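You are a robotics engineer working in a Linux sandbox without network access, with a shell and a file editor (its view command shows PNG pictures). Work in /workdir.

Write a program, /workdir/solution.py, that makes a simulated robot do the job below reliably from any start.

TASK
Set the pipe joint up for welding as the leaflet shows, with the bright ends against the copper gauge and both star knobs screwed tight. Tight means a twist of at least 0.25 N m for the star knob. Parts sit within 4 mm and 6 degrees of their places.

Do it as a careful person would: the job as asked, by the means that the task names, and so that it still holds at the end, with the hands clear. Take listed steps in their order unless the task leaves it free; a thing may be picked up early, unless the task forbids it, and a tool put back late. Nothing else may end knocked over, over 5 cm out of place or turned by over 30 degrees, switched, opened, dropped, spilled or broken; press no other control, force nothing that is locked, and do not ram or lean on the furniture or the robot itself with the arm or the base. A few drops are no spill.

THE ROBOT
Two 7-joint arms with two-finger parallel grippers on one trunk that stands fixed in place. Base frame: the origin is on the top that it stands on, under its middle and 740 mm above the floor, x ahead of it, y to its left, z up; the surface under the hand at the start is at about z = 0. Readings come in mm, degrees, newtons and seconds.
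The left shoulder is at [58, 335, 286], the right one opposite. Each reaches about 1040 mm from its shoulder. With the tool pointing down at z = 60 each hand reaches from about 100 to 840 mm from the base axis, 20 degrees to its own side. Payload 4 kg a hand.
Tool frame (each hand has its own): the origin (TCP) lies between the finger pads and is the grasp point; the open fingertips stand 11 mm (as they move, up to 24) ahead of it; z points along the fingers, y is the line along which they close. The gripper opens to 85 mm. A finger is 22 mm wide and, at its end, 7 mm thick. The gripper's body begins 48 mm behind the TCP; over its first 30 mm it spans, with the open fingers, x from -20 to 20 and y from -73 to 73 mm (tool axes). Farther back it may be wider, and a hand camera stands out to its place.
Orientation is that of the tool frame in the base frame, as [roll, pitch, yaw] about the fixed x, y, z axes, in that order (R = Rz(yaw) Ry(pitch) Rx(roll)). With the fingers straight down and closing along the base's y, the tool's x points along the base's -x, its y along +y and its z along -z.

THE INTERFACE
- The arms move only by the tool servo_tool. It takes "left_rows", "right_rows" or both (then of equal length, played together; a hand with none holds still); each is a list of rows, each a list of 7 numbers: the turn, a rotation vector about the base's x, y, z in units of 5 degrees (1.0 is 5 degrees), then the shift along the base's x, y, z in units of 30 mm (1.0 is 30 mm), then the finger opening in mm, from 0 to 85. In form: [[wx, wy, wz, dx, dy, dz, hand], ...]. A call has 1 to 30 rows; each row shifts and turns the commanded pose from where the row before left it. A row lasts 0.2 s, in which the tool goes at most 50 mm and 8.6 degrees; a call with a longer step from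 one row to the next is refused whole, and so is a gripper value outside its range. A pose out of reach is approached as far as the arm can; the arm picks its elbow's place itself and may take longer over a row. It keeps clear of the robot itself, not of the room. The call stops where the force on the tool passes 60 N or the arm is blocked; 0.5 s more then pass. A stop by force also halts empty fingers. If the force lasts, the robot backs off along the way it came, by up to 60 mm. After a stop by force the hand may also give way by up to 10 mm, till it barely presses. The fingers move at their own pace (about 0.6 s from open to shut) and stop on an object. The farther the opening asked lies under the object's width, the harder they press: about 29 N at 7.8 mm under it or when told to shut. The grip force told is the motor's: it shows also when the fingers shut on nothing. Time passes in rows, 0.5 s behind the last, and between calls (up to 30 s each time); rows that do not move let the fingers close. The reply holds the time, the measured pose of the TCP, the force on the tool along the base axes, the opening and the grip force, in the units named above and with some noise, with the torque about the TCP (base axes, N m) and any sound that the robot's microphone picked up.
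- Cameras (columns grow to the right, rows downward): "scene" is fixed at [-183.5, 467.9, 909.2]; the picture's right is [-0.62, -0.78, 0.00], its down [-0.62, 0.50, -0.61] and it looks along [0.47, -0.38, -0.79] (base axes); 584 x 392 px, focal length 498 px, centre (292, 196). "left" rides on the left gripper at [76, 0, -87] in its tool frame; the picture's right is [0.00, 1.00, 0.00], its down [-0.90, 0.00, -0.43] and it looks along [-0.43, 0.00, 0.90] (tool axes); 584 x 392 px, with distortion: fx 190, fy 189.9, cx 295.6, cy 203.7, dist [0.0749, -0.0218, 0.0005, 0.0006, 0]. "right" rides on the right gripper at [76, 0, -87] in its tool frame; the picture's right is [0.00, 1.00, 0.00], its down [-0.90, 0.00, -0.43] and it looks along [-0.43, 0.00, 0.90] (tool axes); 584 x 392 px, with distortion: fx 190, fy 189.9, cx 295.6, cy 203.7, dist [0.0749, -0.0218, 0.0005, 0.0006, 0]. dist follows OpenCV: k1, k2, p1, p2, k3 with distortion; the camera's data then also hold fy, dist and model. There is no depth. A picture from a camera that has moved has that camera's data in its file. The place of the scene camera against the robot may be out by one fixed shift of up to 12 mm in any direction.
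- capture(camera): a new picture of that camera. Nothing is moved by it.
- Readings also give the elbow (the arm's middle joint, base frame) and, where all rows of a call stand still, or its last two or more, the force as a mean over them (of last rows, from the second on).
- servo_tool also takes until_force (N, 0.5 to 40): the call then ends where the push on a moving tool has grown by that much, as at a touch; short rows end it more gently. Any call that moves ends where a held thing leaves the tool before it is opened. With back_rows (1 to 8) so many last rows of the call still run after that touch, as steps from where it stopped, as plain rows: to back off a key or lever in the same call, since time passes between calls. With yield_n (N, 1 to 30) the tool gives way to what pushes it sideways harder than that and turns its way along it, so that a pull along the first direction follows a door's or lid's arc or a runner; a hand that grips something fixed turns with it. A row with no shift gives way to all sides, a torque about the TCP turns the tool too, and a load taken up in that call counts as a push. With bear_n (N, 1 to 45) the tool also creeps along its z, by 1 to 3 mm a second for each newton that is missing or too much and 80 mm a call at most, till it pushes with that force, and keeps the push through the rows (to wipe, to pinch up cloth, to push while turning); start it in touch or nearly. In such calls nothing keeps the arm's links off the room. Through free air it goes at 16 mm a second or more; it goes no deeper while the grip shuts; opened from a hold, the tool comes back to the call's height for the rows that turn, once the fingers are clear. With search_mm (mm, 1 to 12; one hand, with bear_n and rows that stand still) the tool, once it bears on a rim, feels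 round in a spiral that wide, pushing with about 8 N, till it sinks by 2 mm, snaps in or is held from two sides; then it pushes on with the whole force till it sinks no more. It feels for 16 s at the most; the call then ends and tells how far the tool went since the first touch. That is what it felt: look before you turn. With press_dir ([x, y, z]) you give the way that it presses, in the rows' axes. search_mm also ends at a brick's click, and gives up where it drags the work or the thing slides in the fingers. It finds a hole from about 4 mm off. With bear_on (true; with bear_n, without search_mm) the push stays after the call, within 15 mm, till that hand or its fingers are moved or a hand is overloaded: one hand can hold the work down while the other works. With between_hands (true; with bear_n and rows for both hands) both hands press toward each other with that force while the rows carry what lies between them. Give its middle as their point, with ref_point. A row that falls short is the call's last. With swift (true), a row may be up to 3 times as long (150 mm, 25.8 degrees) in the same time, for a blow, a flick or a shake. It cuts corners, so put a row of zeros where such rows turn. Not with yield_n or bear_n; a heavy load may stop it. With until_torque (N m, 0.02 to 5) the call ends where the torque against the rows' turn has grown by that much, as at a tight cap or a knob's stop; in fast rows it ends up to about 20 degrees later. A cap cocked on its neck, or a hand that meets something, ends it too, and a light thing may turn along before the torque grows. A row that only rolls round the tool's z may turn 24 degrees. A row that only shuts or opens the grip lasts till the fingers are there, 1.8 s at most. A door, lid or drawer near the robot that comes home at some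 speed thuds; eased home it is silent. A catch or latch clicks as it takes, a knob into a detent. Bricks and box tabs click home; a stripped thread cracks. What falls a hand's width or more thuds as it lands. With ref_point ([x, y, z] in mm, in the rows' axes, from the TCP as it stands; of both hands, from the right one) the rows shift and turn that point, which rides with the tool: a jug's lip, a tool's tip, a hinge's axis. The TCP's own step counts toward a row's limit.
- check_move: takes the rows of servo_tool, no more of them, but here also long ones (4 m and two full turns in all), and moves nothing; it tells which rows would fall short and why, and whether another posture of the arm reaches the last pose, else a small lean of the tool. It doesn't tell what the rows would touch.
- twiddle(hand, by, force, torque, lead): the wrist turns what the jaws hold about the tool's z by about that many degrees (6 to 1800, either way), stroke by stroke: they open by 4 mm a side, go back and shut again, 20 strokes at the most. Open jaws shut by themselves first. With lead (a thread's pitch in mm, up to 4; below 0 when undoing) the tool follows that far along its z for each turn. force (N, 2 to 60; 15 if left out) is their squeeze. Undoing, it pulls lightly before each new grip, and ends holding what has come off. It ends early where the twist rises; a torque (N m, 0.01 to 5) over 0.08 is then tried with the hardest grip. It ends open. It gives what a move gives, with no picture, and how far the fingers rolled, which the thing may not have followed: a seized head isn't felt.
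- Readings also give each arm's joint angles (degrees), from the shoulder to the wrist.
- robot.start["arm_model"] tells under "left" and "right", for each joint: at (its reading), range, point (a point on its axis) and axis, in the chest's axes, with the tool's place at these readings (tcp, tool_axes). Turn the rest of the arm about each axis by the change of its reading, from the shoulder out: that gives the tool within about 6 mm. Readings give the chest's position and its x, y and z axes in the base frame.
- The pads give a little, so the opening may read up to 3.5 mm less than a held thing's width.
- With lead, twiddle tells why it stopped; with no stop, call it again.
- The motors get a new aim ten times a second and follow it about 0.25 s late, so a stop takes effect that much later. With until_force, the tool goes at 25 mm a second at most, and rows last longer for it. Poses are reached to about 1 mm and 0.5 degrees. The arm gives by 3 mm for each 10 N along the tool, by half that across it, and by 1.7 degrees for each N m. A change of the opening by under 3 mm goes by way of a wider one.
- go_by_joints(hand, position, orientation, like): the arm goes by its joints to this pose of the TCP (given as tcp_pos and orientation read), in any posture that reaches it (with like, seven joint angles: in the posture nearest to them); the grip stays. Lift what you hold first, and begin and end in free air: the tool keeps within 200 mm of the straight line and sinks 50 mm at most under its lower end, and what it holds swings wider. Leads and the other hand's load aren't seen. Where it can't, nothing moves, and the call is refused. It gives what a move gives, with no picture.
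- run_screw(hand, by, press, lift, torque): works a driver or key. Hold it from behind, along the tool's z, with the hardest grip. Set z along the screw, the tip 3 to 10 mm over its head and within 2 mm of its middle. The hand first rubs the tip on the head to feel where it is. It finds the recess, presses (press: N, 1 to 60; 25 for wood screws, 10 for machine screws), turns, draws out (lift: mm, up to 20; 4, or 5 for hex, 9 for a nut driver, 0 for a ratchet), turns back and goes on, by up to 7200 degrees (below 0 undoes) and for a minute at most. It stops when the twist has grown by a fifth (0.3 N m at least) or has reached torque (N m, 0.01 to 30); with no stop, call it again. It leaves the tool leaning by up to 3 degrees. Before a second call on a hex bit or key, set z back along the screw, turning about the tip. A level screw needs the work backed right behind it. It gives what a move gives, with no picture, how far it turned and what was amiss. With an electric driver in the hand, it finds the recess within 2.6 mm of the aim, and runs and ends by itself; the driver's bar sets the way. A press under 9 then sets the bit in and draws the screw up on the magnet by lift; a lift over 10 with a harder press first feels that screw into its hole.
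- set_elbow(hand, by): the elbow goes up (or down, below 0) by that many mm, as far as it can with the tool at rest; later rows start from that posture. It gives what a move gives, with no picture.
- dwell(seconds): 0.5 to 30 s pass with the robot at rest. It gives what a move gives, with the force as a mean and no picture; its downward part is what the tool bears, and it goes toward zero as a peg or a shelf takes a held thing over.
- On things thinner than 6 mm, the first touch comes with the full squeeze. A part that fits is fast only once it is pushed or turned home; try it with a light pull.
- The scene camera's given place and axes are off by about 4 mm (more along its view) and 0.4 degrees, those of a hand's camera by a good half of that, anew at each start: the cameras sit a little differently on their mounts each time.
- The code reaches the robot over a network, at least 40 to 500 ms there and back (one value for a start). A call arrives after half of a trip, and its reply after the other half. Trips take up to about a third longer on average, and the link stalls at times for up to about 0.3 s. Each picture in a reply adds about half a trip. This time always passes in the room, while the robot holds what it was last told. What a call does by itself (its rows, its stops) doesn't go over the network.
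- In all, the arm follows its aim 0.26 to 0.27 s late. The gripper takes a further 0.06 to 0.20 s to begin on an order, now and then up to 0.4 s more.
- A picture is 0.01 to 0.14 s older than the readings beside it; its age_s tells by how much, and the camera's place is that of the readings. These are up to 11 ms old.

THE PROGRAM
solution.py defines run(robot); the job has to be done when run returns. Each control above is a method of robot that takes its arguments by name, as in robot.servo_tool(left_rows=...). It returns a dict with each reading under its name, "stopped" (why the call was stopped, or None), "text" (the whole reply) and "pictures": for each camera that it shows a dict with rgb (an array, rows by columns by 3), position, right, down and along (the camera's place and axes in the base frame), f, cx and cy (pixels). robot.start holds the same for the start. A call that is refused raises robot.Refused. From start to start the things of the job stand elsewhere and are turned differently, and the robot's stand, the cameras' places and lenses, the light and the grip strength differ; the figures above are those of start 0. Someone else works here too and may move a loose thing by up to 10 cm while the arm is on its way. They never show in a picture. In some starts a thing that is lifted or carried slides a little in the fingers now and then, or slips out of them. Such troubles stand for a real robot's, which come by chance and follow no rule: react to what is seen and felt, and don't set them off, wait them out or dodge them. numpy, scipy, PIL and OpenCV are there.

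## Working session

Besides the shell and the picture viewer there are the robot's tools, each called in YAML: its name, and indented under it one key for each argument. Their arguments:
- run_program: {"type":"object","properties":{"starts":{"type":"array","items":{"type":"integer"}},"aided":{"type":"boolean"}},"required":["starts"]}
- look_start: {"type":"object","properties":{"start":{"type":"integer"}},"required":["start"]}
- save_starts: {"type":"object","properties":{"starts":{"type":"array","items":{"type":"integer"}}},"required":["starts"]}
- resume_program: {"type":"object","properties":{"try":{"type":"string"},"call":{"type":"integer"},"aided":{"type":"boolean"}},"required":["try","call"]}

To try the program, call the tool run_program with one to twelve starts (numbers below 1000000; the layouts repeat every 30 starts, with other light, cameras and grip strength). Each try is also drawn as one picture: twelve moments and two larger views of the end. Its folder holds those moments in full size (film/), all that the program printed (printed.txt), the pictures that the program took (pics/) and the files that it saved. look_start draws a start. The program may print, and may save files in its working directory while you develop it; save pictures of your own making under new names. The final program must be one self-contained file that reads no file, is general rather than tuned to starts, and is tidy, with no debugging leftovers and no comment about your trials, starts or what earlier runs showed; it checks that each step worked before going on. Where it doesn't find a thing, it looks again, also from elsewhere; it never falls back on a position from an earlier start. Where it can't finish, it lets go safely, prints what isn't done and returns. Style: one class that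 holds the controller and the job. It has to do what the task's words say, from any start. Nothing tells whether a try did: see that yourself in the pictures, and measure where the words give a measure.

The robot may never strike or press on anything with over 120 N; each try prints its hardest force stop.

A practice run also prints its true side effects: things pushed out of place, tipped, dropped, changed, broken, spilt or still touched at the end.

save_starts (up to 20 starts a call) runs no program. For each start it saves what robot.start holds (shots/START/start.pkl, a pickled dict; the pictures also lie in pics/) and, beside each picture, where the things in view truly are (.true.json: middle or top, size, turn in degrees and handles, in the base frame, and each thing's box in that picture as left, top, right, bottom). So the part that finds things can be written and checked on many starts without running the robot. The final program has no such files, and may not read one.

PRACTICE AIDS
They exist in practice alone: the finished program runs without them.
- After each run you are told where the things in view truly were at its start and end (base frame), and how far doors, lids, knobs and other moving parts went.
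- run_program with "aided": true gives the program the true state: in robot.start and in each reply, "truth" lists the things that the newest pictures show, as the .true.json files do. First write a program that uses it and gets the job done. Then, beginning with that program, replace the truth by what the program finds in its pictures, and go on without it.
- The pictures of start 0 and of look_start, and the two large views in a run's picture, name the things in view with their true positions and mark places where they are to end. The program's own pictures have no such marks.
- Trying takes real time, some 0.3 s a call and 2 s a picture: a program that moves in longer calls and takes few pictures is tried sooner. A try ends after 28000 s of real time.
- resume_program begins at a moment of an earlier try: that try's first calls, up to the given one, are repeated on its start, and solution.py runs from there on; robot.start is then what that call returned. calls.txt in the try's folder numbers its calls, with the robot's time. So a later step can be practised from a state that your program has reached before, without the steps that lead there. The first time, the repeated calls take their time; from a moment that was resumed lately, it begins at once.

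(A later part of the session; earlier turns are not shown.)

View /workdir/v/m.png

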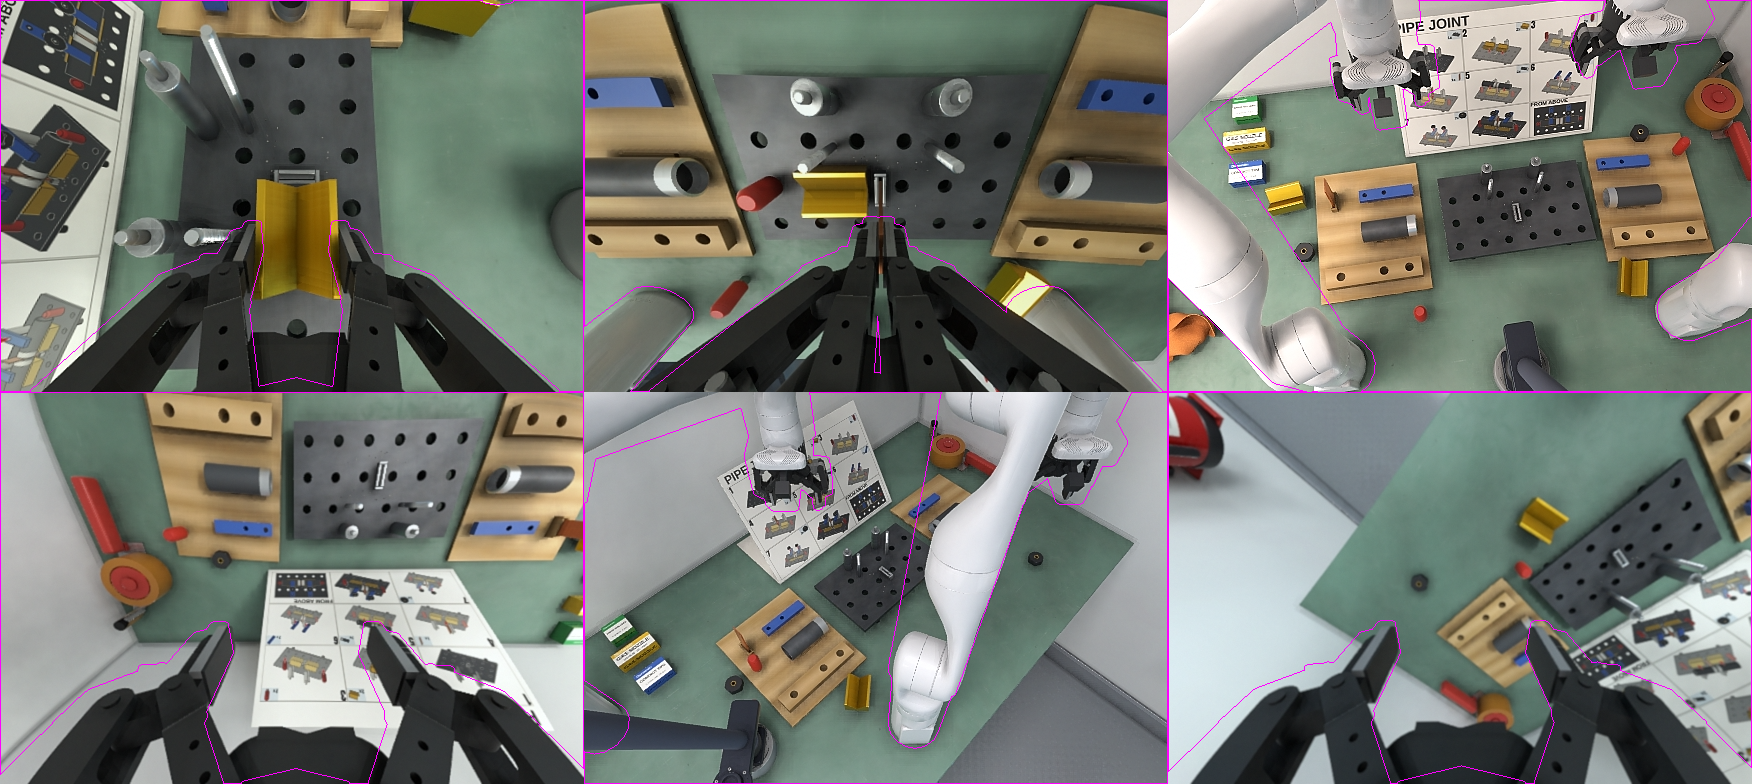

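```bash
cd /workdir && ls && cat src/a_geom.py src/b_models.py
```

```text
base.py
c4.pkl
cam.py
e1.py
e2.py
e3.py
kin.py
lib.py
mont.py
pics
runs
shots
solution.py
src
start0
t1.py
t2.py
t3.py
t4.py
tab.py
v
zoom.py
"""Sets a pipe joint up for welding on a fixture plate, in the order of the leaflet.

Lengths are in mm, angles in degrees, poses are 4 x 4 matrices. The plate's frame has its origin
on the plate's top under the gauge slot, x toward the clamp posts and y along the pipes.
"""
import functools
import itertools
from types import SimpleNamespace

import cv2
import numpy as np
from scipy import ndimage
from scipy.optimize import least_squares
from scipy.spatial import ConvexHull
from scipy.spatial.transform import Rotation

HANDS = ("left", "right")
SIDE = {"left": 1, "right": -1}


# ---------------------------------------------------------------- poses

def shift(x=0.0, y=0.0, z=0.0):
    pose = np.eye(4)
    pose[:3, 3] = x, y, z
    return pose


def turn(x=0.0, y=0.0, z=0.0):
    """The pose that turns by the rotation vector (x, y, z)."""
    pose = np.eye(4)
    pose[:3, :3] = cv2.Rodrigues(np.radians(np.array([x, y, z], float)))[0]
    return pose


def nudge(six):
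    return shift(*six[:3]) @ turn(*six[3:])


def inverse(pose):
    out = np.eye(4)
    out[:3, :3] = pose[:3, :3].T
    out[:3, 3] = -pose[:3, :3].T @ pose[:3, 3]
    return out


def apply(pose, points):
    return np.asarray(points, float) @ pose[:3, :3].T + pose[:3, 3]


def rotvec(pose):
    return Rotation.from_matrix(pose[:3, :3]).as_rotvec(degrees=True)


def apart(a, b):
    """Distance and angle between two poses."""
    return np.linalg.norm(a[:3, 3] - b[:3, 3]), np.linalg.norm(rotvec(inverse(a) @ b))


def heading(vector):
    return np.degrees(np.arctan2(vector[1], vector[0]))


def pointing_down(yaw, lean=0.0):
    """A tool with its camera toward yaw; with lean above 0 the wrist leans to the camera's side."""
    return turn(z=yaw) @ turn(y=lean) @ turn(x=180)


def box(xs, ys, zs):
    return np.array(list(itertools.product(xs, ys, zs)), float)


def circle(radius, z, x=0.0, y=0.0, count=32):
    angle = np.arange(count) * 2 * np.pi / count
    return np.c_[x + radius * np.cos(angle), y + radius * np.sin(angle), np.full(count, float(z))]


def lathe(profile, x=0.0, y=0.0, count=32):
    """The corners of a round solid, given by (radius, z) pairs."""
    return np.vstack([circle(radius, z, x, y, count) for radius, z in profile])


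def prism(half_length, section):
    """The corners of a solid that runs along x and has this (y, z) section."""
    return np.array([(x, y, z) for x in (-half_length, half_length) for y, z in section], float)


def fill(corners, spacing):
    """Points on all lines between a solid's corners, about that far apart."""
    lines = [np.linspace(a, b, int(np.linalg.norm(a - b) / spacing) + 2)
             for a, b in itertools.combinations(corners, 2)]
    points = np.vstack([corners] + lines)
    return points[np.unique(np.round(points / spacing), axis=0, return_index=True)[1]]


def unit(vectors):
    return vectors / np.maximum(np.linalg.norm(vectors, axis=-1, keepdims=True), 1e-9)


def raising(up):
    """The shortest turn that makes this direction point up."""
    axis = np.cross(up, (0, 0, 1))
    angle = np.degrees(np.arctan2(np.linalg.norm(axis), up[2]))
    return turn(*(angle * unit(axis))) if axis.any() else turn(x=angle)


# ---------------------------------------------------------------- cameras

def project(view, points):
    """Pixels of points of the base frame."""
    local = (np.asarray(points, float) - view.pose[:3, 3]) @ view.pose[:3, :3]
    depth = np.maximum(local[..., 2], 1.0)
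    x, y = local[..., 0] / depth, local[..., 1] / depth
    square = np.minimum(x * x + y * y, 4.0)
    k1, k2, p1, p2, k3 = view.dist
    gain = 1 + square * (k1 + square * (k2 + square * k3))
    u = x * gain + 2 * p1 * x * y + p2 * (square + 2 * x * x)
    v = y * gain + 2 * p2 * x * y + p1 * (square + 2 * y * y)
    pixels = np.stack([view.lens[0, 0] * u + view.lens[0, 2], view.lens[1, 1] * v + view.lens[1, 2]], -1)
    return np.clip(pixels, -5000, 5000)


def on_level(view, pixels, z):
    """Where the rays of these pixels meet the height z."""
    pixels = np.asarray(pixels, float).reshape(-1, 1, 2)
    flat = cv2.undistortPointsIter(pixels, view.lens, view.dist, None, None, (3, 20, 1e-5)).reshape(-1, 2)
    rays = np.c_[flat, np.ones(len(flat))] @ view.pose[:3, :3].T
    return view.pose[:3, 3] + rays * ((z - view.pose[2, 3]) / np.minimum(rays[:, 2], -1e-3))[:, None]


def sample(image, pixels):
    """An image's values at these pixels; zero outside the picture."""
    shape = pixels.shape[:-1]
    flat = pixels.reshape(-1, 2).astype(np.float32)
    count = len(flat)
    grid = np.pad(flat, ((0, 256 - count % 256), (0, 0))).reshape(-1, 256, 2)
    values = cv2.remap(image, grid, None, cv2.INTER_LINEAR)
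    return values.reshape(-1, *image.shape[2:])[:count].reshape(*shape, *image.shape[2:])


def tool_pose(reply, hand):
    pose = shift(*reply[hand + "_tcp_pos"])
    pose[:3, :3] = Rotation.from_euler("xyz", reply[hand + "_orientation"], degrees=True).as_matrix()
    return pose


def camera_pose(picture):
    pose = shift(*picture["position"])
    axes = np.array([picture["right"], picture["down"], picture["along"]], float).T
    pose[:3, :3] = Rotation.from_matrix(axes).as_matrix()
    return pose


# ---------------------------------------------------------------- the fixture and its parts

PLATE_TOP = 30.0
BOARD_TOP = 9.0
PLATE = box((-75, 105), (-150, 150), (-PLATE_TOP, 0))
HOLES = box((-50, 0, 50), range(-125, 126, 50), (0,))
HOLE_RADIUS = 8.0
FITTINGS = [box((-20, 20), (-6, 6), (0, 14))] + [
    lathe([(radius, 0), (radius, top)], x, y)
    for y in (-50, 50) for radius, x, top in ((4, 45, 90), (11, 85, 60), (4, 85, 75))]
THREAD_PITCH = 1.25
KNOB_TORQUE = 0.4
KNOB_HOME = 72.7


def ring_mark(bright, dark, facing):
    """A round edge on a part's surface: a circle on its bright side, one on its dark side."""
    return SimpleNamespace(points=(bright + dark) / 2, inward=bright - dark,
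                           facing=np.broadcast_to(np.array(facing, float), bright.shape))


def peg(x=0.0):
    return lathe([(6, -16), (7.5, -14.5), (7.5, 0)], x)


def make_kind(name, solids, grips, ups, twins, places, entry, marks=(), is_round=False):
    """One kind of part.

    solids: (convex solid, colour) pairs; grips: (point, yaw, width, depth of the fingertips);
    ups: the directions of its own frame that can point up at rest; twins: the turns that leave
    it alike; places: where it belongs on the plate; entry: how far it sinks into its place.
    """
    corners = np.vstack([solid for solid, _ in solids])
    body = np.vstack([solid for solid, colour in solids if colour == solids[0][1]])
    return SimpleNamespace(name=name, solids=solids, colour=solids[0][1], marks=marks, grips=grips,
                           ups=unit(np.array(ups, float)), twins=twins, places=places, entry=entry,
                           is_round=is_round, corners=corners, middle=(body.min(0) + body.max(0)) / 2)


ALL_ROUND = [turn(z=yaw) for yaw in range(0, 360, 15)]
END_FOR_END = [np.eye(4), turn(z=180)]

VEE = make_kind(
    "vee block",
    [(prism(35, [(0, 0), (25 * s, 0), (25 * s, 30), (21 * s, 30), (0, 9)]), "gold") for s in (1, -1)]
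    + [(peg(x), "grey") for x in (-25, 25)],
    grips=[((x, 0, 17), 0, 50, 10) for x in (0, 17, 22)] + [((0, y, 14), 90, 70, 9) for y in (0, 14)],
    ups=[(0, 0, 1), (0, 0.64, 0.77), (0, 1, 0), (1, 0, 0), (0, 0, -1)], twins=END_FOR_END,
    places=[shift(y=y) @ turn(z=90) for y in (50, -50)], entry=16)
PIN = make_kind(
    "stop pin", [(lathe([(12, 0), (12, 40), (8.8, 46)]), "red"), (peg(), "grey")],
    grips=[((0, 0, 28), 0, 24, 8)], ups=[(0, 0, 1), (1, 0, 0), (0, 0, -1)], twins=ALL_ROUND,
    places=[shift(y=y) for y in (125, -125)], entry=16, is_round=True)
GAUGE = make_kind(
    "gauge", [(box((-15, 15), (-1.5, 1.5), (0, 95)), "copper")],
    grips=[((0, 0, 82), 0, 3, 11), ((0, 0, 82), 90, 30, 11)], ups=[(0, 0, 1), (0, 1, 0)],
    twins=END_FOR_END + [shift(z=95) @ turn(x=180), shift(z=95) @ turn(y=180)], places=[np.eye(4)], entry=14)
PIPE = make_kind(
    "pipe", [(lathe([(21, -55), (21, 53), (18.5, 55)]), "grey")],
    marks=[ring_mark(circle(21, 37.5), circle(21, 36.5), circle(1, 0))],
    grips=[((0, 0, z), 0, 42, 6) for z in (0, -16, -22)], ups=[(1, 0, 0), (0, 0, 1), (0, 0, -1)],
    twins=ALL_ROUND, places=[shift(0, 57 * s, 39.2) @ turn(x=90 * s) for s in (1, -1)], entry=31, is_round=True)
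STRAP = make_kind(
    "clamp strap", [(box((-56, 56), (-12, 12), (0, 12)), "blue")],
    marks=[ring_mark(circle(5.3, z, x), circle(4.3, z, x), (0, 0, z - 6)) for x in (4, 44) for z in (0, 12)],
    grips=[((-4, 0, 6), 0, 24, depth) for depth in (8, 3.5)], ups=[(0, 0, 1), (0, 1, 0)],
    twins=[np.eye(4), shift(z=12) @ turn(x=180)], places=[shift(41, y, 60.7) for y in (50, -50)], entry=29)
KNOB = make_kind(
    "star knob", [(lathe([(17.5, 6), (18.7, 8), (18.7, 20), (17.5, 22)]), "grey"), (lathe([(9, 0), (9, 6)]), "grey")],
    marks=[ring_mark(circle(a, 22), circle(b, 22), (0, 0, 1)) for a, b in ((4.4, 3.4), (5.4, 6.4))],
    grips=[((0, 0, 14), 0, 38, 8)], ups=[(0, 0, 1), (0.57, 0, 0.82), (1, 0, 0), (0, 0, -1)], twins=ALL_ROUND,
    places=[shift(45, y, 80.5) for y in (50, -50)], entry=9, is_round=True)
LEAFLET_ORDER = (VEE, PIN, GAUGE, PIPE, STRAP, KNOB)


def middle_of(kind, pose):
    return apply(pose, kind.middle)


def levelled(kind, pose):
    """Of all the poses that a round part seems to have, the one with its y axis level."""
    if not kind.is_round:
        return pose
    return pose @ turn(z=heading(pose[2, :2]))


def misplaced(kind, pose, goal):
    """How far, in mm and degrees, a part is from a goal, allowing for its symmetry."""
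    distance = np.linalg.norm(middle_of(kind, pose) - middle_of(kind, goal))
    if kind.is_round:
        return distance, np.degrees(np.arccos(np.clip(pose[:3, 2] @ goal[:3, 2], -1, 1)))
    return distance, min(apart(pose @ twin, goal)[1] for twin in kind.twins)


# ---------------------------------------------------------------- the robot

UPPER_ARM, FOREARM, WRIST_TO_TCP = 420.8, 314.4, 309.4
SHOULDER = {hand: np.array([60.0, 330.0 * SIDE[hand], 286.0]) for hand in HANDS}
JOINT_LIMITS = np.array([165, 115, 175, 142, 160, 113, 155])
POLE_RADIUS = 35.0


def fingertip(opening):
    """How far the fingertips stand ahead of the TCP; they swing forward as they close."""
    return np.sqrt(57.15 ** 2 - (opening / 2 - 4.9) ** 2) - 32.4


def hand_solids(opening):
    """The hand as convex solids in the tool frame; the last two are its camera and the wrist's bulge."""
    y, z = opening / 2, fingertip(opening)
    finger = [prism(11, [(y, z), (y + 7, z), (y + 7, z - 40), (y, z - 40)]),
              prism(10.5, [(y + 7, z - 7), (y + 13, z - 10), (y + 14, z - 40), (y + 7, z - 40)]),
              prism(14, [(y, z - 38), (y + 14, z - 35), (y + 31, z - 47), (y + 31, z - 58), (y, z - 52)]),
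              prism(14, [(y + 31, z - 50), (y + 15, z - 55), (45, -100), (72, -95)]),
              prism(20, [(y, z - 42), (y + 15, z - 42), (24, -85), (4, -85)])]
    return finger + [solid * (1, -1, 1) for solid in finger] + [
        lathe([(28, -66), (44, -80), (46, -200)], count=8),
        box((30, 95), (-18, 18), (-72, -125)), box((0, 80), (-48, 48), (-140, -180))]


@functools.lru_cache(maxsize=None)
def hand_points(width, opening):
    """Points all over the hand as it closes from an opening to a width."""
    wide, narrow = hand_solids(opening), hand_solids(width)
    return np.vstack([fill(solid, 6) for solid in wide[:10] + narrow[:1] + narrow[5:6]]
                     + [fill(solid, 16) for solid in wide[10:]])


def arm_frames(hand, joints):
    """Elbow, wrist and tool pose for these joint angles."""
    spin = SIDE[hand]
    frame = shift(*SHOULDER[hand]) @ turn(z=-spin * joints[0])
    frames = []
    for bend, twist, length in zip(joints[1::2], joints[2::2], (UPPER_ARM, FOREARM, WRIST_TO_TCP)):
        frame = frame @ turn(y=bend) @ turn(z=spin * twist) @ shift(z=length)
        frames.append(frame)
    return frames[0][:3, 3], frames[1][:3, 3], frames[2] @ turn(z=180)


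def posture(hand, tool):
    """Joint angles that reach a tool pose with the elbow straight up, or None."""
    reach = tool[:3, 3] - WRIST_TO_TCP * tool[:3, 2] - SHOULDER[hand]
    cosine = (reach @ reach - UPPER_ARM ** 2 - FOREARM ** 2) / (2 * UPPER_ARM * FOREARM)
    if not -1 < cosine < 0.94 or np.hypot(*reach[:2]) < 120:
        return None
    elbow = np.arccos(cosine)
    shoulder = np.arctan2(np.hypot(*reach[:2]), reach[2]) - np.arctan2(
        FOREARM * np.sin(elbow), UPPER_ARM + FOREARM * cosine)
    azimuth, spin = heading(reach), SIDE[hand]
    wrist = (turn(z=azimuth) @ turn(y=np.degrees(shoulder + elbow))).T @ tool @ turn(z=180)
    bend = np.degrees(np.arccos(np.clip(wrist[2, 2], -1, 1)))
    joints = np.array([-spin * azimuth, np.degrees(shoulder), 0, np.degrees(elbow),
                       spin * heading(wrist[:2, 2]), bend, spin * heading((-wrist[2, 0], wrist[2, 1]))])
    return joints if bend > 12 and (np.abs(joints) < JOINT_LIMITS).all() else None


def strain(joints):
    """A cost that grows as a posture nears the ends of the joints or a stretched elbow or wrist."""
    over = np.array([abs(joints[6]) - 100, abs(joints[4]) - 80, 3 * (joints[3] - 132), 1.5 * (45 - joints[3]),
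                     2 * (25 - joints[5]), abs(joints[0]) - 90])
    return float(((np.maximum(over, 0) / 30) ** 2).sum())


def arm_balls(hand, joints):
    """The arm as balls: their centres and radii."""
    elbow, wrist, tool = arm_frames(hand, joints)
    on_hand = apply(tool, [(0, 0, -5), (0, 38, -65), (0, -38, -65), (0, 0, -125), (70, 0, -95), (35, 0, -160)])
    centres = np.vstack([np.linspace(SHOULDER[hand], elbow, 8), np.linspace(elbow, wrist, 7)[1:],
                         np.linspace(wrist, apply(tool, (0, 0, -180)), 4)[1:], on_hand])
    return centres, np.r_[np.full(17, 55.0), 45, 40, 40, 48, 32, 55]


def gap_between(first, second):
    distance = np.linalg.norm(first[0][:, None] - second[0][None], axis=2)
    return (distance - first[1][:, None] - second[1][None]).min()
```

```bash
cd /workdir && cat src/c_vision.py lib.py tab.py mont.py t4.py
```

```text
# ---------------------------------------------------------------- colours and masks

TABLE_TINT = np.array([0.825, 1.0, 0.875])


def table_pixels(rgb):
    colours = rgb.reshape(-1, 3).astype(float) + 4
    green = np.log(colours[:, 1] / np.sqrt(colours[:, 0] * colours[:, 2]))
    return colours[(green > 0.1) & (green < 0.25) & (colours[:, 1] > np.maximum(colours[:, 0] * 1.08, 60))]


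def colour_maps(rgb, gains):
    """For each colour, how much every pixel is of it (0 to 1); "bright" is a log brightness."""
    def above(value, limit, width):
        return np.clip(0.5 + (value - limit) / (2 * width), 0, 1)

    smooth = cv2.GaussianBlur(rgb, (0, 0), 0.7)
    burnt = above(smooth.min(2), 225, 20)[..., None]
    logs = np.log(smooth * (gains + (1 - gains) * burnt) + 5).astype(np.float32)
    warm, yellow = logs[..., 0] - logs[..., 1], logs[..., 1] - logs[..., 2]
    gold, red, green = yellow - 1.3 * np.abs(warm), warm - 1.2 * yellow, 0.8 * warm - 0.6 * yellow
    return {
        "gold": above(gold, 0.4, 0.12),
        "red": above(red, 0.25, 0.15) * above(warm, 0.3, 0.1),
        "copper": above(warm, 0.4, 0.08) * above(-red, -0.18, 0.1) * above(-gold, -0.25, 0.1),
        "blue": above(-yellow - 0.5 * warm, 0.25, 0.1) * above(-yellow, 0.08, 0.08),
        "grey": above(green, -0.11, 0.04) * above(-np.hypot(warm, yellow), -0.21, 0.07),
        "table": above(-np.hypot(warm + 0.17, yellow - 0.12), -0.1, 0.02),
        "wood": above(-np.hypot(1.4 * (warm - 0.18), yellow - 0.36), -0.18, 0.02),
        "bright": 1.5 * np.log(rgb.mean(2) + 10).astype(np.float32)}


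def silhouette(view, solids, grow=0):
    """A mask of convex solids of the base frame."""
    mask = np.zeros(view.rgb.shape[:2], np.uint8)
    for solid in solids:
        ahead = solid[(solid - view.pose[:3, 3]) @ view.pose[:3, 2] > 12]
        if len(ahead) > 2:
            cv2.fillConvexPoly(mask, cv2.convexHull(np.round(project(view, ahead) * 8).astype(np.int32)), 1, shift=3)
    return cv2.dilate(mask, disc(grow)) > 0


def disc(radius):
    return cv2.getStructuringElement(cv2.MORPH_ELLIPSE, (2 * radius + 1, 2 * radius + 1))


def robot_solids(readings, camera):
    """What of the robot can stand in a camera's view."""
    ball = lathe([(0.5, -0.9), (1, -0.3), (1, 0.3), (0.5, 0.9)], count=8)
    solids = []
    for hand in HANDS:
        own = hand == camera
        shapes = hand_solids(readings[hand + "_opening"])
        solids += [apply(tool_pose(readings, hand), solid) for solid in (shapes[:-2] if own else shapes)]
        centres = arm_balls(hand, readings[hand + "_joint angles"])[0][:10 if own else 17]
        solids += [np.vstack([a + 55 * ball, b + 55 * ball]) for a, b in zip(centres, centres[1:])]
        solids.append(lathe([(48, 0), (48, 286)], *SHOULDER[hand][:2], count=16))
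    return solids


def visible(view, points):
    return sample(view.free, project(view, points)) > 0.99


def patches(mask, least):
    """The mask without its patches of fewer pixels than that."""
    _, labels, stats, _ = cv2.connectedComponentsWithStats(mask.astype(np.uint8), connectivity=4)
    return (stats[:, cv2.CC_STAT_AREA] >= least)[labels] & mask


# ---------------------------------------------------------------- finding the plate

def dark_spots(view):
    """The places at the plate's height where a view shows a dark spot of a hole's size."""
    grid = np.stack(np.meshgrid(np.arange(0, 950, 2.0), np.arange(-900, 800, 2.0), PLATE_TOP, indexing="ij"), -1)[:, :, 0]
    pixels = project(view, grid)
    bright = cv2.GaussianBlur(sample(view.colours["bright"], pixels), (0, 0), 1.0)
    rim = disc(7) - np.pad(disc(6), 1)
    contrast = cv2.erode(bright, rim) - cv2.dilate(bright, disc(1))
    on_grey = cv2.filter2D(sample(view.colours["grey"] * view.free, pixels), -1, rim / rim.sum()) > 0.6
    return grid[(contrast > 0.35) & (contrast == cv2.dilate(contrast, disc(8))) & on_grey]


def guess_plate(views):
    """The plate's pose from the grid of its holes, or None."""
    face = box(np.linspace(-68, 98, 9), np.linspace(-143, 143, 13), (0,))
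    best, best_score = None, 7
    for view in views:
        spots = dark_spots(view)
        for a, b in itertools.permutations(spots, 2):
            if abs(np.linalg.norm(b - a) - 50) > 3:
                continue
            frame = shift(*a) @ turn(z=heading(b - a) - 90)
            local = apply(inverse(frame), spots)
            for hole in HOLES:
                distance = np.linalg.norm((local + hole)[:, None] - HOLES[None], axis=2)
                matched = (distance.min(0) < 5).sum()
                if matched <= best_score:
                    continue
                pose = frame @ shift(*-hole)
                points = apply(pose, face)
                foreign = (1 - sample(view.colours["grey"], project(view, points))) * visible(view, points)
                score = matched - 30 * foreign.mean() - 0.1 * np.minimum(distance.min(0), 5).mean()
                if score > best_score:
                    best, best_score = pose, score
    return best


def measure_holes(view, plate):
    """The holes that a view shows whole, and the pixels of their middles."""
    patch = np.stack(np.meshgrid(np.arange(-20, 20.1, 0.5), np.arange(-20, 20.1, 0.5), 0, indexing="ij"), -1)[:, :, 0]
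    grey = view.rgb.mean(2)
    holes, pixels = [], []
    for hole in HOLES:
        where = project(view, apply(plate, hole + patch))
        shade = sample(grey, where)
        labels = ndimage.label(shade < (np.median(shade) + np.percentile(shade, 5)) / 2)[0]
        near = labels[28:53, 28:53]
        if not near.any():
            continue
        spot = labels == np.bincount(near[near > 0]).argmax()
        middle = patch[spot].mean(0)
        distance = np.linalg.norm(patch - middle, axis=2)
        whole = sample(view.free, where)[distance < HOLE_RADIUS + 2].min() > 0.99
        if whole and distance[spot].max() < HOLE_RADIUS + 1 and distance[~spot].min() > HOLE_RADIUS - 1.5:
            holes.append(hole)
            pixels.append(project(view, apply(plate, hole + middle)))
    return np.reshape(holes, (-1, 3)), np.reshape(pixels, (-1, 2))


# ---------------------------------------------------------------- finding the parts

def outline(kind, pose, view):
    """The edges that a part should show: (colour, points of the part, outward normals in the picture)."""
    def seen(points):
        return project(view, apply(pose, points))

    def normals_of(points, tangents, inward):
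        along = unit(seen(points + 0.05 * unit(tangents)) - seen(points))
        normals = np.c_[along[:, 1], -along[:, 0]]
        return normals * np.where((normals * inward).sum(1) > 0, -1, 1)[:, None]

    rims = [solid[cv2.convexHull(seen(solid).astype(np.float32), returnPoints=False).ravel()]
            for solid, _ in kind.solids]
    rims = [np.vstack([rim, rim[:1]]) for rim in rims]
    polygons = [seen(rim) for rim in rims]
    edges = []
    for index, (rim, polygon) in enumerate(zip(rims, polygons)):
        length = np.r_[0, np.cumsum(np.linalg.norm(np.diff(polygon, axis=0), axis=1) + 1e-6)]
        count = int(np.clip(length[-1] / 2.5, 16, 110))
        stations = (np.arange(count) + 0.5) * length[-1] / count
        side = np.searchsorted(length, stations) - 1
        tangents = rim[side + 1] - rim[side]
        points = rim[side] + tangents * ((stations - length[side]) / np.diff(length)[side])[:, None]
        normals = normals_of(points, tangents, polygon[:-1].mean(0) - seen(points))
        beyond = seen(points) + 1.5 * normals
        bare = np.ones(count, bool)
        for other in polygons[:index] + polygons[index + 1:]:
            sides, offsets = np.diff(other, axis=0), beyond[:, None] - other[:-1]
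            cross = sides[:, 0] * offsets[..., 1] - sides[:, 1] * offsets[..., 0]
            bare &= (cross.min(1) < 0) & (cross.max(1) > 0)
        edges.append((kind.solids[index][1], points[bare], normals[bare]))
    eye = apply(inverse(pose), view.pose[:3, 3])
    for mark in kind.marks:
        shown = (unit(eye - mark.points) * unit(mark.facing)).sum(1) > 0.3
        tangents = np.roll(mark.points, 1, 0) - np.roll(mark.points, -1, 0)
        normals = normals_of(mark.points, tangents, seen(mark.points + mark.inward) - seen(mark.points))
        edges.append(("bright", mark.points[shown], normals[shown]))
    clear = [visible(view, apply(pose, points)) for _, points, _ in edges]
    return [(colour, points[keep], normals[keep]) for (colour, points, normals), keep in zip(edges, clear) if keep.any()]


def probe_edges(view, colour, pixels, normals, reach):
    """Along each normal, where the colour ends: the offset, how sure that is, and the colour's step there."""
    offsets = np.arange(-2 * reach - 5, 2 * reach + 6) / 2
    where = pixels[:, None] + offsets[None, :, None] * normals[:, None]
    shade, rgb = sample(view.colours[colour], where), sample(view.rgb, where)
    step = np.clip(ndimage.correlate1d(shade, np.array([1, 1, 1, 0, 0, 0, -1, -1, -1]) / 3, axis=1), 0, 1)
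    slope = np.linalg.norm(np.roll(rgb, 1, 1) - np.roll(rgb, -1, 1), axis=2)
    strength = (step + 0.12 * (colour != "bright")) * (np.minimum(slope, 25) + 5 if reach > 3 else slope)
    strength *= (sample(view.free, where) > 0.99) * np.exp(-0.5 * (offsets / reach) ** 2) * (np.abs(offsets) <= reach)
    rows, peak = np.arange(len(pixels)), np.clip(strength.argmax(1), 2, len(offsets) - 3)
    sure = np.minimum(strength[rows, peak] / 12, 1)
    peak += np.stack([slope[rows, peak + k] for k in (-1, 0, 1)]).argmax(0) - 1
    before, at, after = (slope[rows, peak + k] for k in (-1, 0, 1))
    fraction = np.clip(0.5 * (after - before) / np.maximum(2 * at - before - after, 1e-3), -0.5, 0.5)
    return offsets[peak] + fraction / 2, sure, step[rows, peak]


def fit(kind, pose, views, spread, axes=None, reaches=(10, 10, 6, 4, 2, 2, 2)):
    """Moves a part until its edges lie on those of the pictures.

    spread: how far it may shift along and turn about the three axes (those of the base, if none are given).
    """
    pivot = shift(*middle_of(kind, pose))
    if axes is not None:
        pivot[:3, :3] = axes[:3, :3]
    local, spread, six = inverse(pivot) @ pose, np.array(spread, float), np.zeros(6)
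    for reach in reaches:
        now = pivot @ nudge(six) @ local
        varied = [pivot @ nudge(six + 0.05 * step) @ local for step in np.eye(6)]
        slopes, gaps, weights = [np.zeros((0, 6))], [np.zeros(0)], [np.zeros(0)]
        for view in views:
            for colour, points, normals in outline(kind, now, view):
                pixels = project(view, np.stack([apply(each, points) for each in [now] + varied]))
                offset, sure, _ = probe_edges(view, colour, pixels[0], normals, reach)
                slopes.append(((pixels[1:] - pixels[0]) * normals).sum(2).T / 0.05)
                gaps.append(offset)
                weights.append(sure * (1.0 if colour in (kind.colour, "bright") else 0.3))
        slopes, gaps, weights = np.vstack(slopes), np.concatenate(gaps), np.concatenate(weights)
        change = np.zeros(6)
        for scale in (0.6 * reach, 0.3 * reach, 0.2 * reach):
            trust = weights / (1 + ((gaps - slopes @ change) / scale) ** 2)
            change = np.linalg.solve(slopes.T * trust @ slopes + np.diag(spread ** -2),
                                     slopes.T @ (trust * gaps) - six / spread ** 2)
        six += change
    return pivot @ nudge(six) @ local


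def agreement(kind, pose, views):
    """How well (0 to 1) the pictures bear a pose out; views that hardly show the part do not count."""
    scores = []
    for view in views:
        body, details = [], []
        for colour, points, normals in outline(kind, pose, view):
            offset, sure, step = probe_edges(view, colour, project(view, apply(pose, points)), normals, 2)
            hit = np.minimum(step / 0.4 + 0.4 * sure * (colour == "grey"), 1) * np.exp(-0.5 * (offset / 1.1) ** 4)
            (body if colour == kind.colour else details).extend(hit)
        if len(body) >= 10:
            detail = np.mean(details) if len(details) >= 5 else 0.5
            scores.append(np.mean(body) if kind is GAUGE else 0.75 * np.mean(body) + 0.25 * detail)
    scores = sorted(scores, reverse=True)[:max(2, len(scores) - 1)]
    return float(np.mean(scores)) if scores else 0.0


def blobs(kind, view):
    """Patches of the part's colour and about its size: their masks and middle pixels."""
    mask = ((view.colours[kind.colour] > 0.5) & (view.free > 0)).astype(np.uint8)
    if kind.colour == "grey":
        mask = cv2.morphologyEx(mask, cv2.MORPH_OPEN, disc(2))
    count, labels, stats, middles = cv2.connectedComponentsWithStats(cv2.morphologyEx(mask, cv2.MORPH_CLOSE, disc(1)))
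    extent = np.sort(np.ptp(kind.solids[0][0], axis=0))
    for index in range(1, count):
        area = stats[index, cv2.CC_STAT_AREA]
        if area >= 25:
            ball = on_level(view, middles[index], 30) + 10 * np.vstack([np.eye(3), -np.eye(3), circle(1, 0, count=8)])
            size = area * 260 / max(cv2.contourArea(cv2.convexHull(project(view, ball).astype(np.float32))), 1e-3)
            if 0.25 * extent[1] * extent[2] < size < 3.5 * extent[1] * extent[2]:
                yield labels == index, middles[index]


def rest_poses(kind, view, mask, pixel):
    """For each way that the part can lie, the poses that best cover a patch of one view."""
    solids = [solid for solid, colour in kind.solids if colour == kind.colour]
    poses = []
    for up in kind.ups:
        laid = raising(up) @ shift(*-kind.middle)
        spot = on_level(view, pixel, BOARD_TOP - apply(laid, kind.corners)[:, 2].min())[0]
        covers = []
        for yaw in (0,) if kind.is_round and abs(up[2]) > 0.99 else range(0, 180, 15):
            pose = shift(*spot) @ turn(z=yaw)
            for end in END_FOR_END:
                drawn = silhouette(view, [apply(pose @ end @ laid, solid) for solid in solids])
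                covers.append((np.count_nonzero(drawn & mask) / np.count_nonzero(drawn | mask), pose @ end @ laid))
        cover, pose = max(covers, key=lambda pair: pair[0])
        if cover > 0.4:
            poses.append(pose)
            turned = shift(*spot) @ turn(z=180) @ shift(*-spot) @ pose
            if misplaced(kind, turned, pose)[1] > 20:
                poses.append(turned)
    return poses


def nearest_views(views, point, count=4):
    shown = [view for view in views if visible(view, point + box((-8, 8), (-8, 8), (0,))).any()]
    return sorted(shown, key=lambda view: np.linalg.norm(view.pose[:3, 3] - point))[:count]


def search(kind, views, wanted):
    """All parts of a kind in these views, at spots for which wanted(spot) holds, the surest first."""
    found = []
    for view in views:
        for mask, pixel in blobs(kind, view):
            spot = on_level(view, pixel, 30)[0]
            if not wanted(spot) or any(part.score > 0.7 and part.tries > 1 and np.linalg.norm(
                    project(view, middle_of(kind, part.pose)) - pixel) < 12 for part in found):
                continue
            others = [view] + [other for other in nearest_views(views, spot) if other is not view][:3]
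            fits = [fit(kind, pose, others, (15, 15, 15, 4, 4, 15)) for pose in rest_poses(kind, view, mask, pixel)]
            fits = [pose for pose in fits if -8 < apply(pose, kind.corners)[:, 2].min() < 115]
            if not fits:
                continue
            part = max((SimpleNamespace(kind=kind, pose=levelled(kind, pose), tries=1, score=agreement(
                kind, pose, nearest_views(views, middle_of(kind, pose)))) for pose in fits), key=lambda part: part.score)
            same = [other for other in found if misplaced(kind, other.pose, part.pose)[0] < 24]
            found = [other for other in found if all(other is not twin for twin in same)]
            found.append(max(same + [part], key=lambda part: part.score))
            found[-1].tries = 1 + sum(other.tries for other in same)
    return sorted(found, key=lambda part: -part.score)
for f in ('a_geom','b_models','c_vision'): exec(open(f'src/{f}.py').read())
import pickle,mont,time
from tab import truth
np.set_printoptions(suppress=True,precision=2,linewidth=170)
def mkview(cam,p,readings,gains=None,mount=np.eye(4)):
    rgb=p['rgb'].astype(np.float32)
    if gains is None:
        t=np.median(table_pixels(rgb),0); gains=TABLE_TINT*t[1]/t
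    v=SimpleNamespace(camera=cam,rgb=rgb,pose=camera_pose(p)@mount,lens=np.array([[p['f'],0,p['cx']],[0,p.get('fy',p['f']),p['cy']],[0,0,1]]),dist=np.array(p.get('dist',np.zeros(5)),float))
    v.colours=colour_maps(rgb,gains)
    v.free=(~silhouette(v,robot_solids(readings,cam),2)).astype(np.float32)
    return v
def draw(v,parts=(),mask=True):
    im=v.rgb[:,:,::-1].astype(np.uint8).copy()
    if mask: cv2.drawContours(im,cv2.findContours((v.free>0).astype(np.uint8),cv2.RETR_LIST,cv2.CHAIN_APPROX_NONE)[0],-1,(255,0,255))
    for k,pose in parts:
        for c,P,n in outline(k,pose,v):
            for u in np.round(project(v,apply(pose,P))).astype(int):
                if 0<=u[0]<584 and 0<=u[1]<392: im[u[1],u[0]]=(255,255,0)
    return im
import json,glob,pickle
import numpy as np
def truth(s):
    out=[]
    for c in ['scene','left','right']:
        for t in json.load(open(f'shots/{s}/pics/000_{c}.true.json'))['things']:
            if not any(o['name']==t['name'] and np.allclose(o['centre'],t['centre'],atol=2) for o in out): out.append(t)
    return out
if __name__=='__main__':
    names=['fixture plate','leaflet','fixture parts board','gold vee block','red stop pin','star knob']
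    for n in names:
        print(n)
        for s in range(30):
            print(' ',s,' | '.join(f"{int(t['centre'][0])},{int(t['centre'][1])},{int(t['centre'][2])} y{int(t['yaw'])} t{t['tilt']}" for t in sorted(truth(s),key=lambda t:-t['centre'][1]) if t['name']==n))
    print(set((t['name'],tuple(t['size'])) for s in range(30) for t in truth(s)))
    print(set(k for s in range(30) for t in truth(s) for k in t))
import sys,cv2,numpy as np
def mont(ims,cols,out,sc=1):
    ims=[cv2.resize(i,None,fx=sc,fy=sc,interpolation=cv2.INTER_CUBIC) if sc!=1 else i for i in ims]
    h=max(i.shape[0] for i in ims); w=max(i.shape[1] for i in ims)
    ims=[cv2.copyMakeBorder(i,0,h-i.shape[0],0,w-i.shape[1],cv2.BORDER_CONSTANT) for i in ims]
    while len(ims)%cols: ims.append(np.zeros_like(ims[0]))
    cv2.imwrite(out,np.vstack([np.hstack(ims[i:i+cols]) for i in range(0,len(ims),cols)]))
if __name__=='__main__':
    cols=int(sys.argv[1]); sc=float(sys.argv[2])
    mont([cv2.imread(f) for f in sys.argv[3:]],cols,'v/m.png',sc)
from lib import *
for s in range(30):
    d=pickle.load(open(f'shots/{s}/start.pkl','rb')); t0=time.time()
    V=[mkview(c,p,d) for c,p in d['pictures'].items()]
    P=guess_plate(V); t=[t for t in truth(s) if t['name']=='fixture plate'][0]
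    print(s,[len(dark_spots(v)) for v in V],None if P is None else (apply(P,(15,0,0))[:2]-t['centre'][:2],round(heading(P[:2,0])-t['yaw']-90,1)),round(time.time()-t0,1), [(np.round(d[h+'_tcp_pos']).astype(int).tolist(),int(d[h+'_elbow'][1]),round(apart(arm_frames(h,d[h+'_joint angles'])[2],tool_pose(d,h))[0])) for h in HANDS])
S=pickle.load(open('runs/007_start1/shots.pkl','rb'))
ims=[draw(mkview(*list(s['pictures'].items())[0],s)) for s in S if s['tag'] in ('vee above','gauge above')]
for s in (1,9):
    d=pickle.load(open(f'shots/{s}/start.pkl','rb')); ims+=[draw(mkview(c,d['pictures'][c],d)) for c in ('scene','right')]
mont.mont(ims,3,'v/m.png')
```

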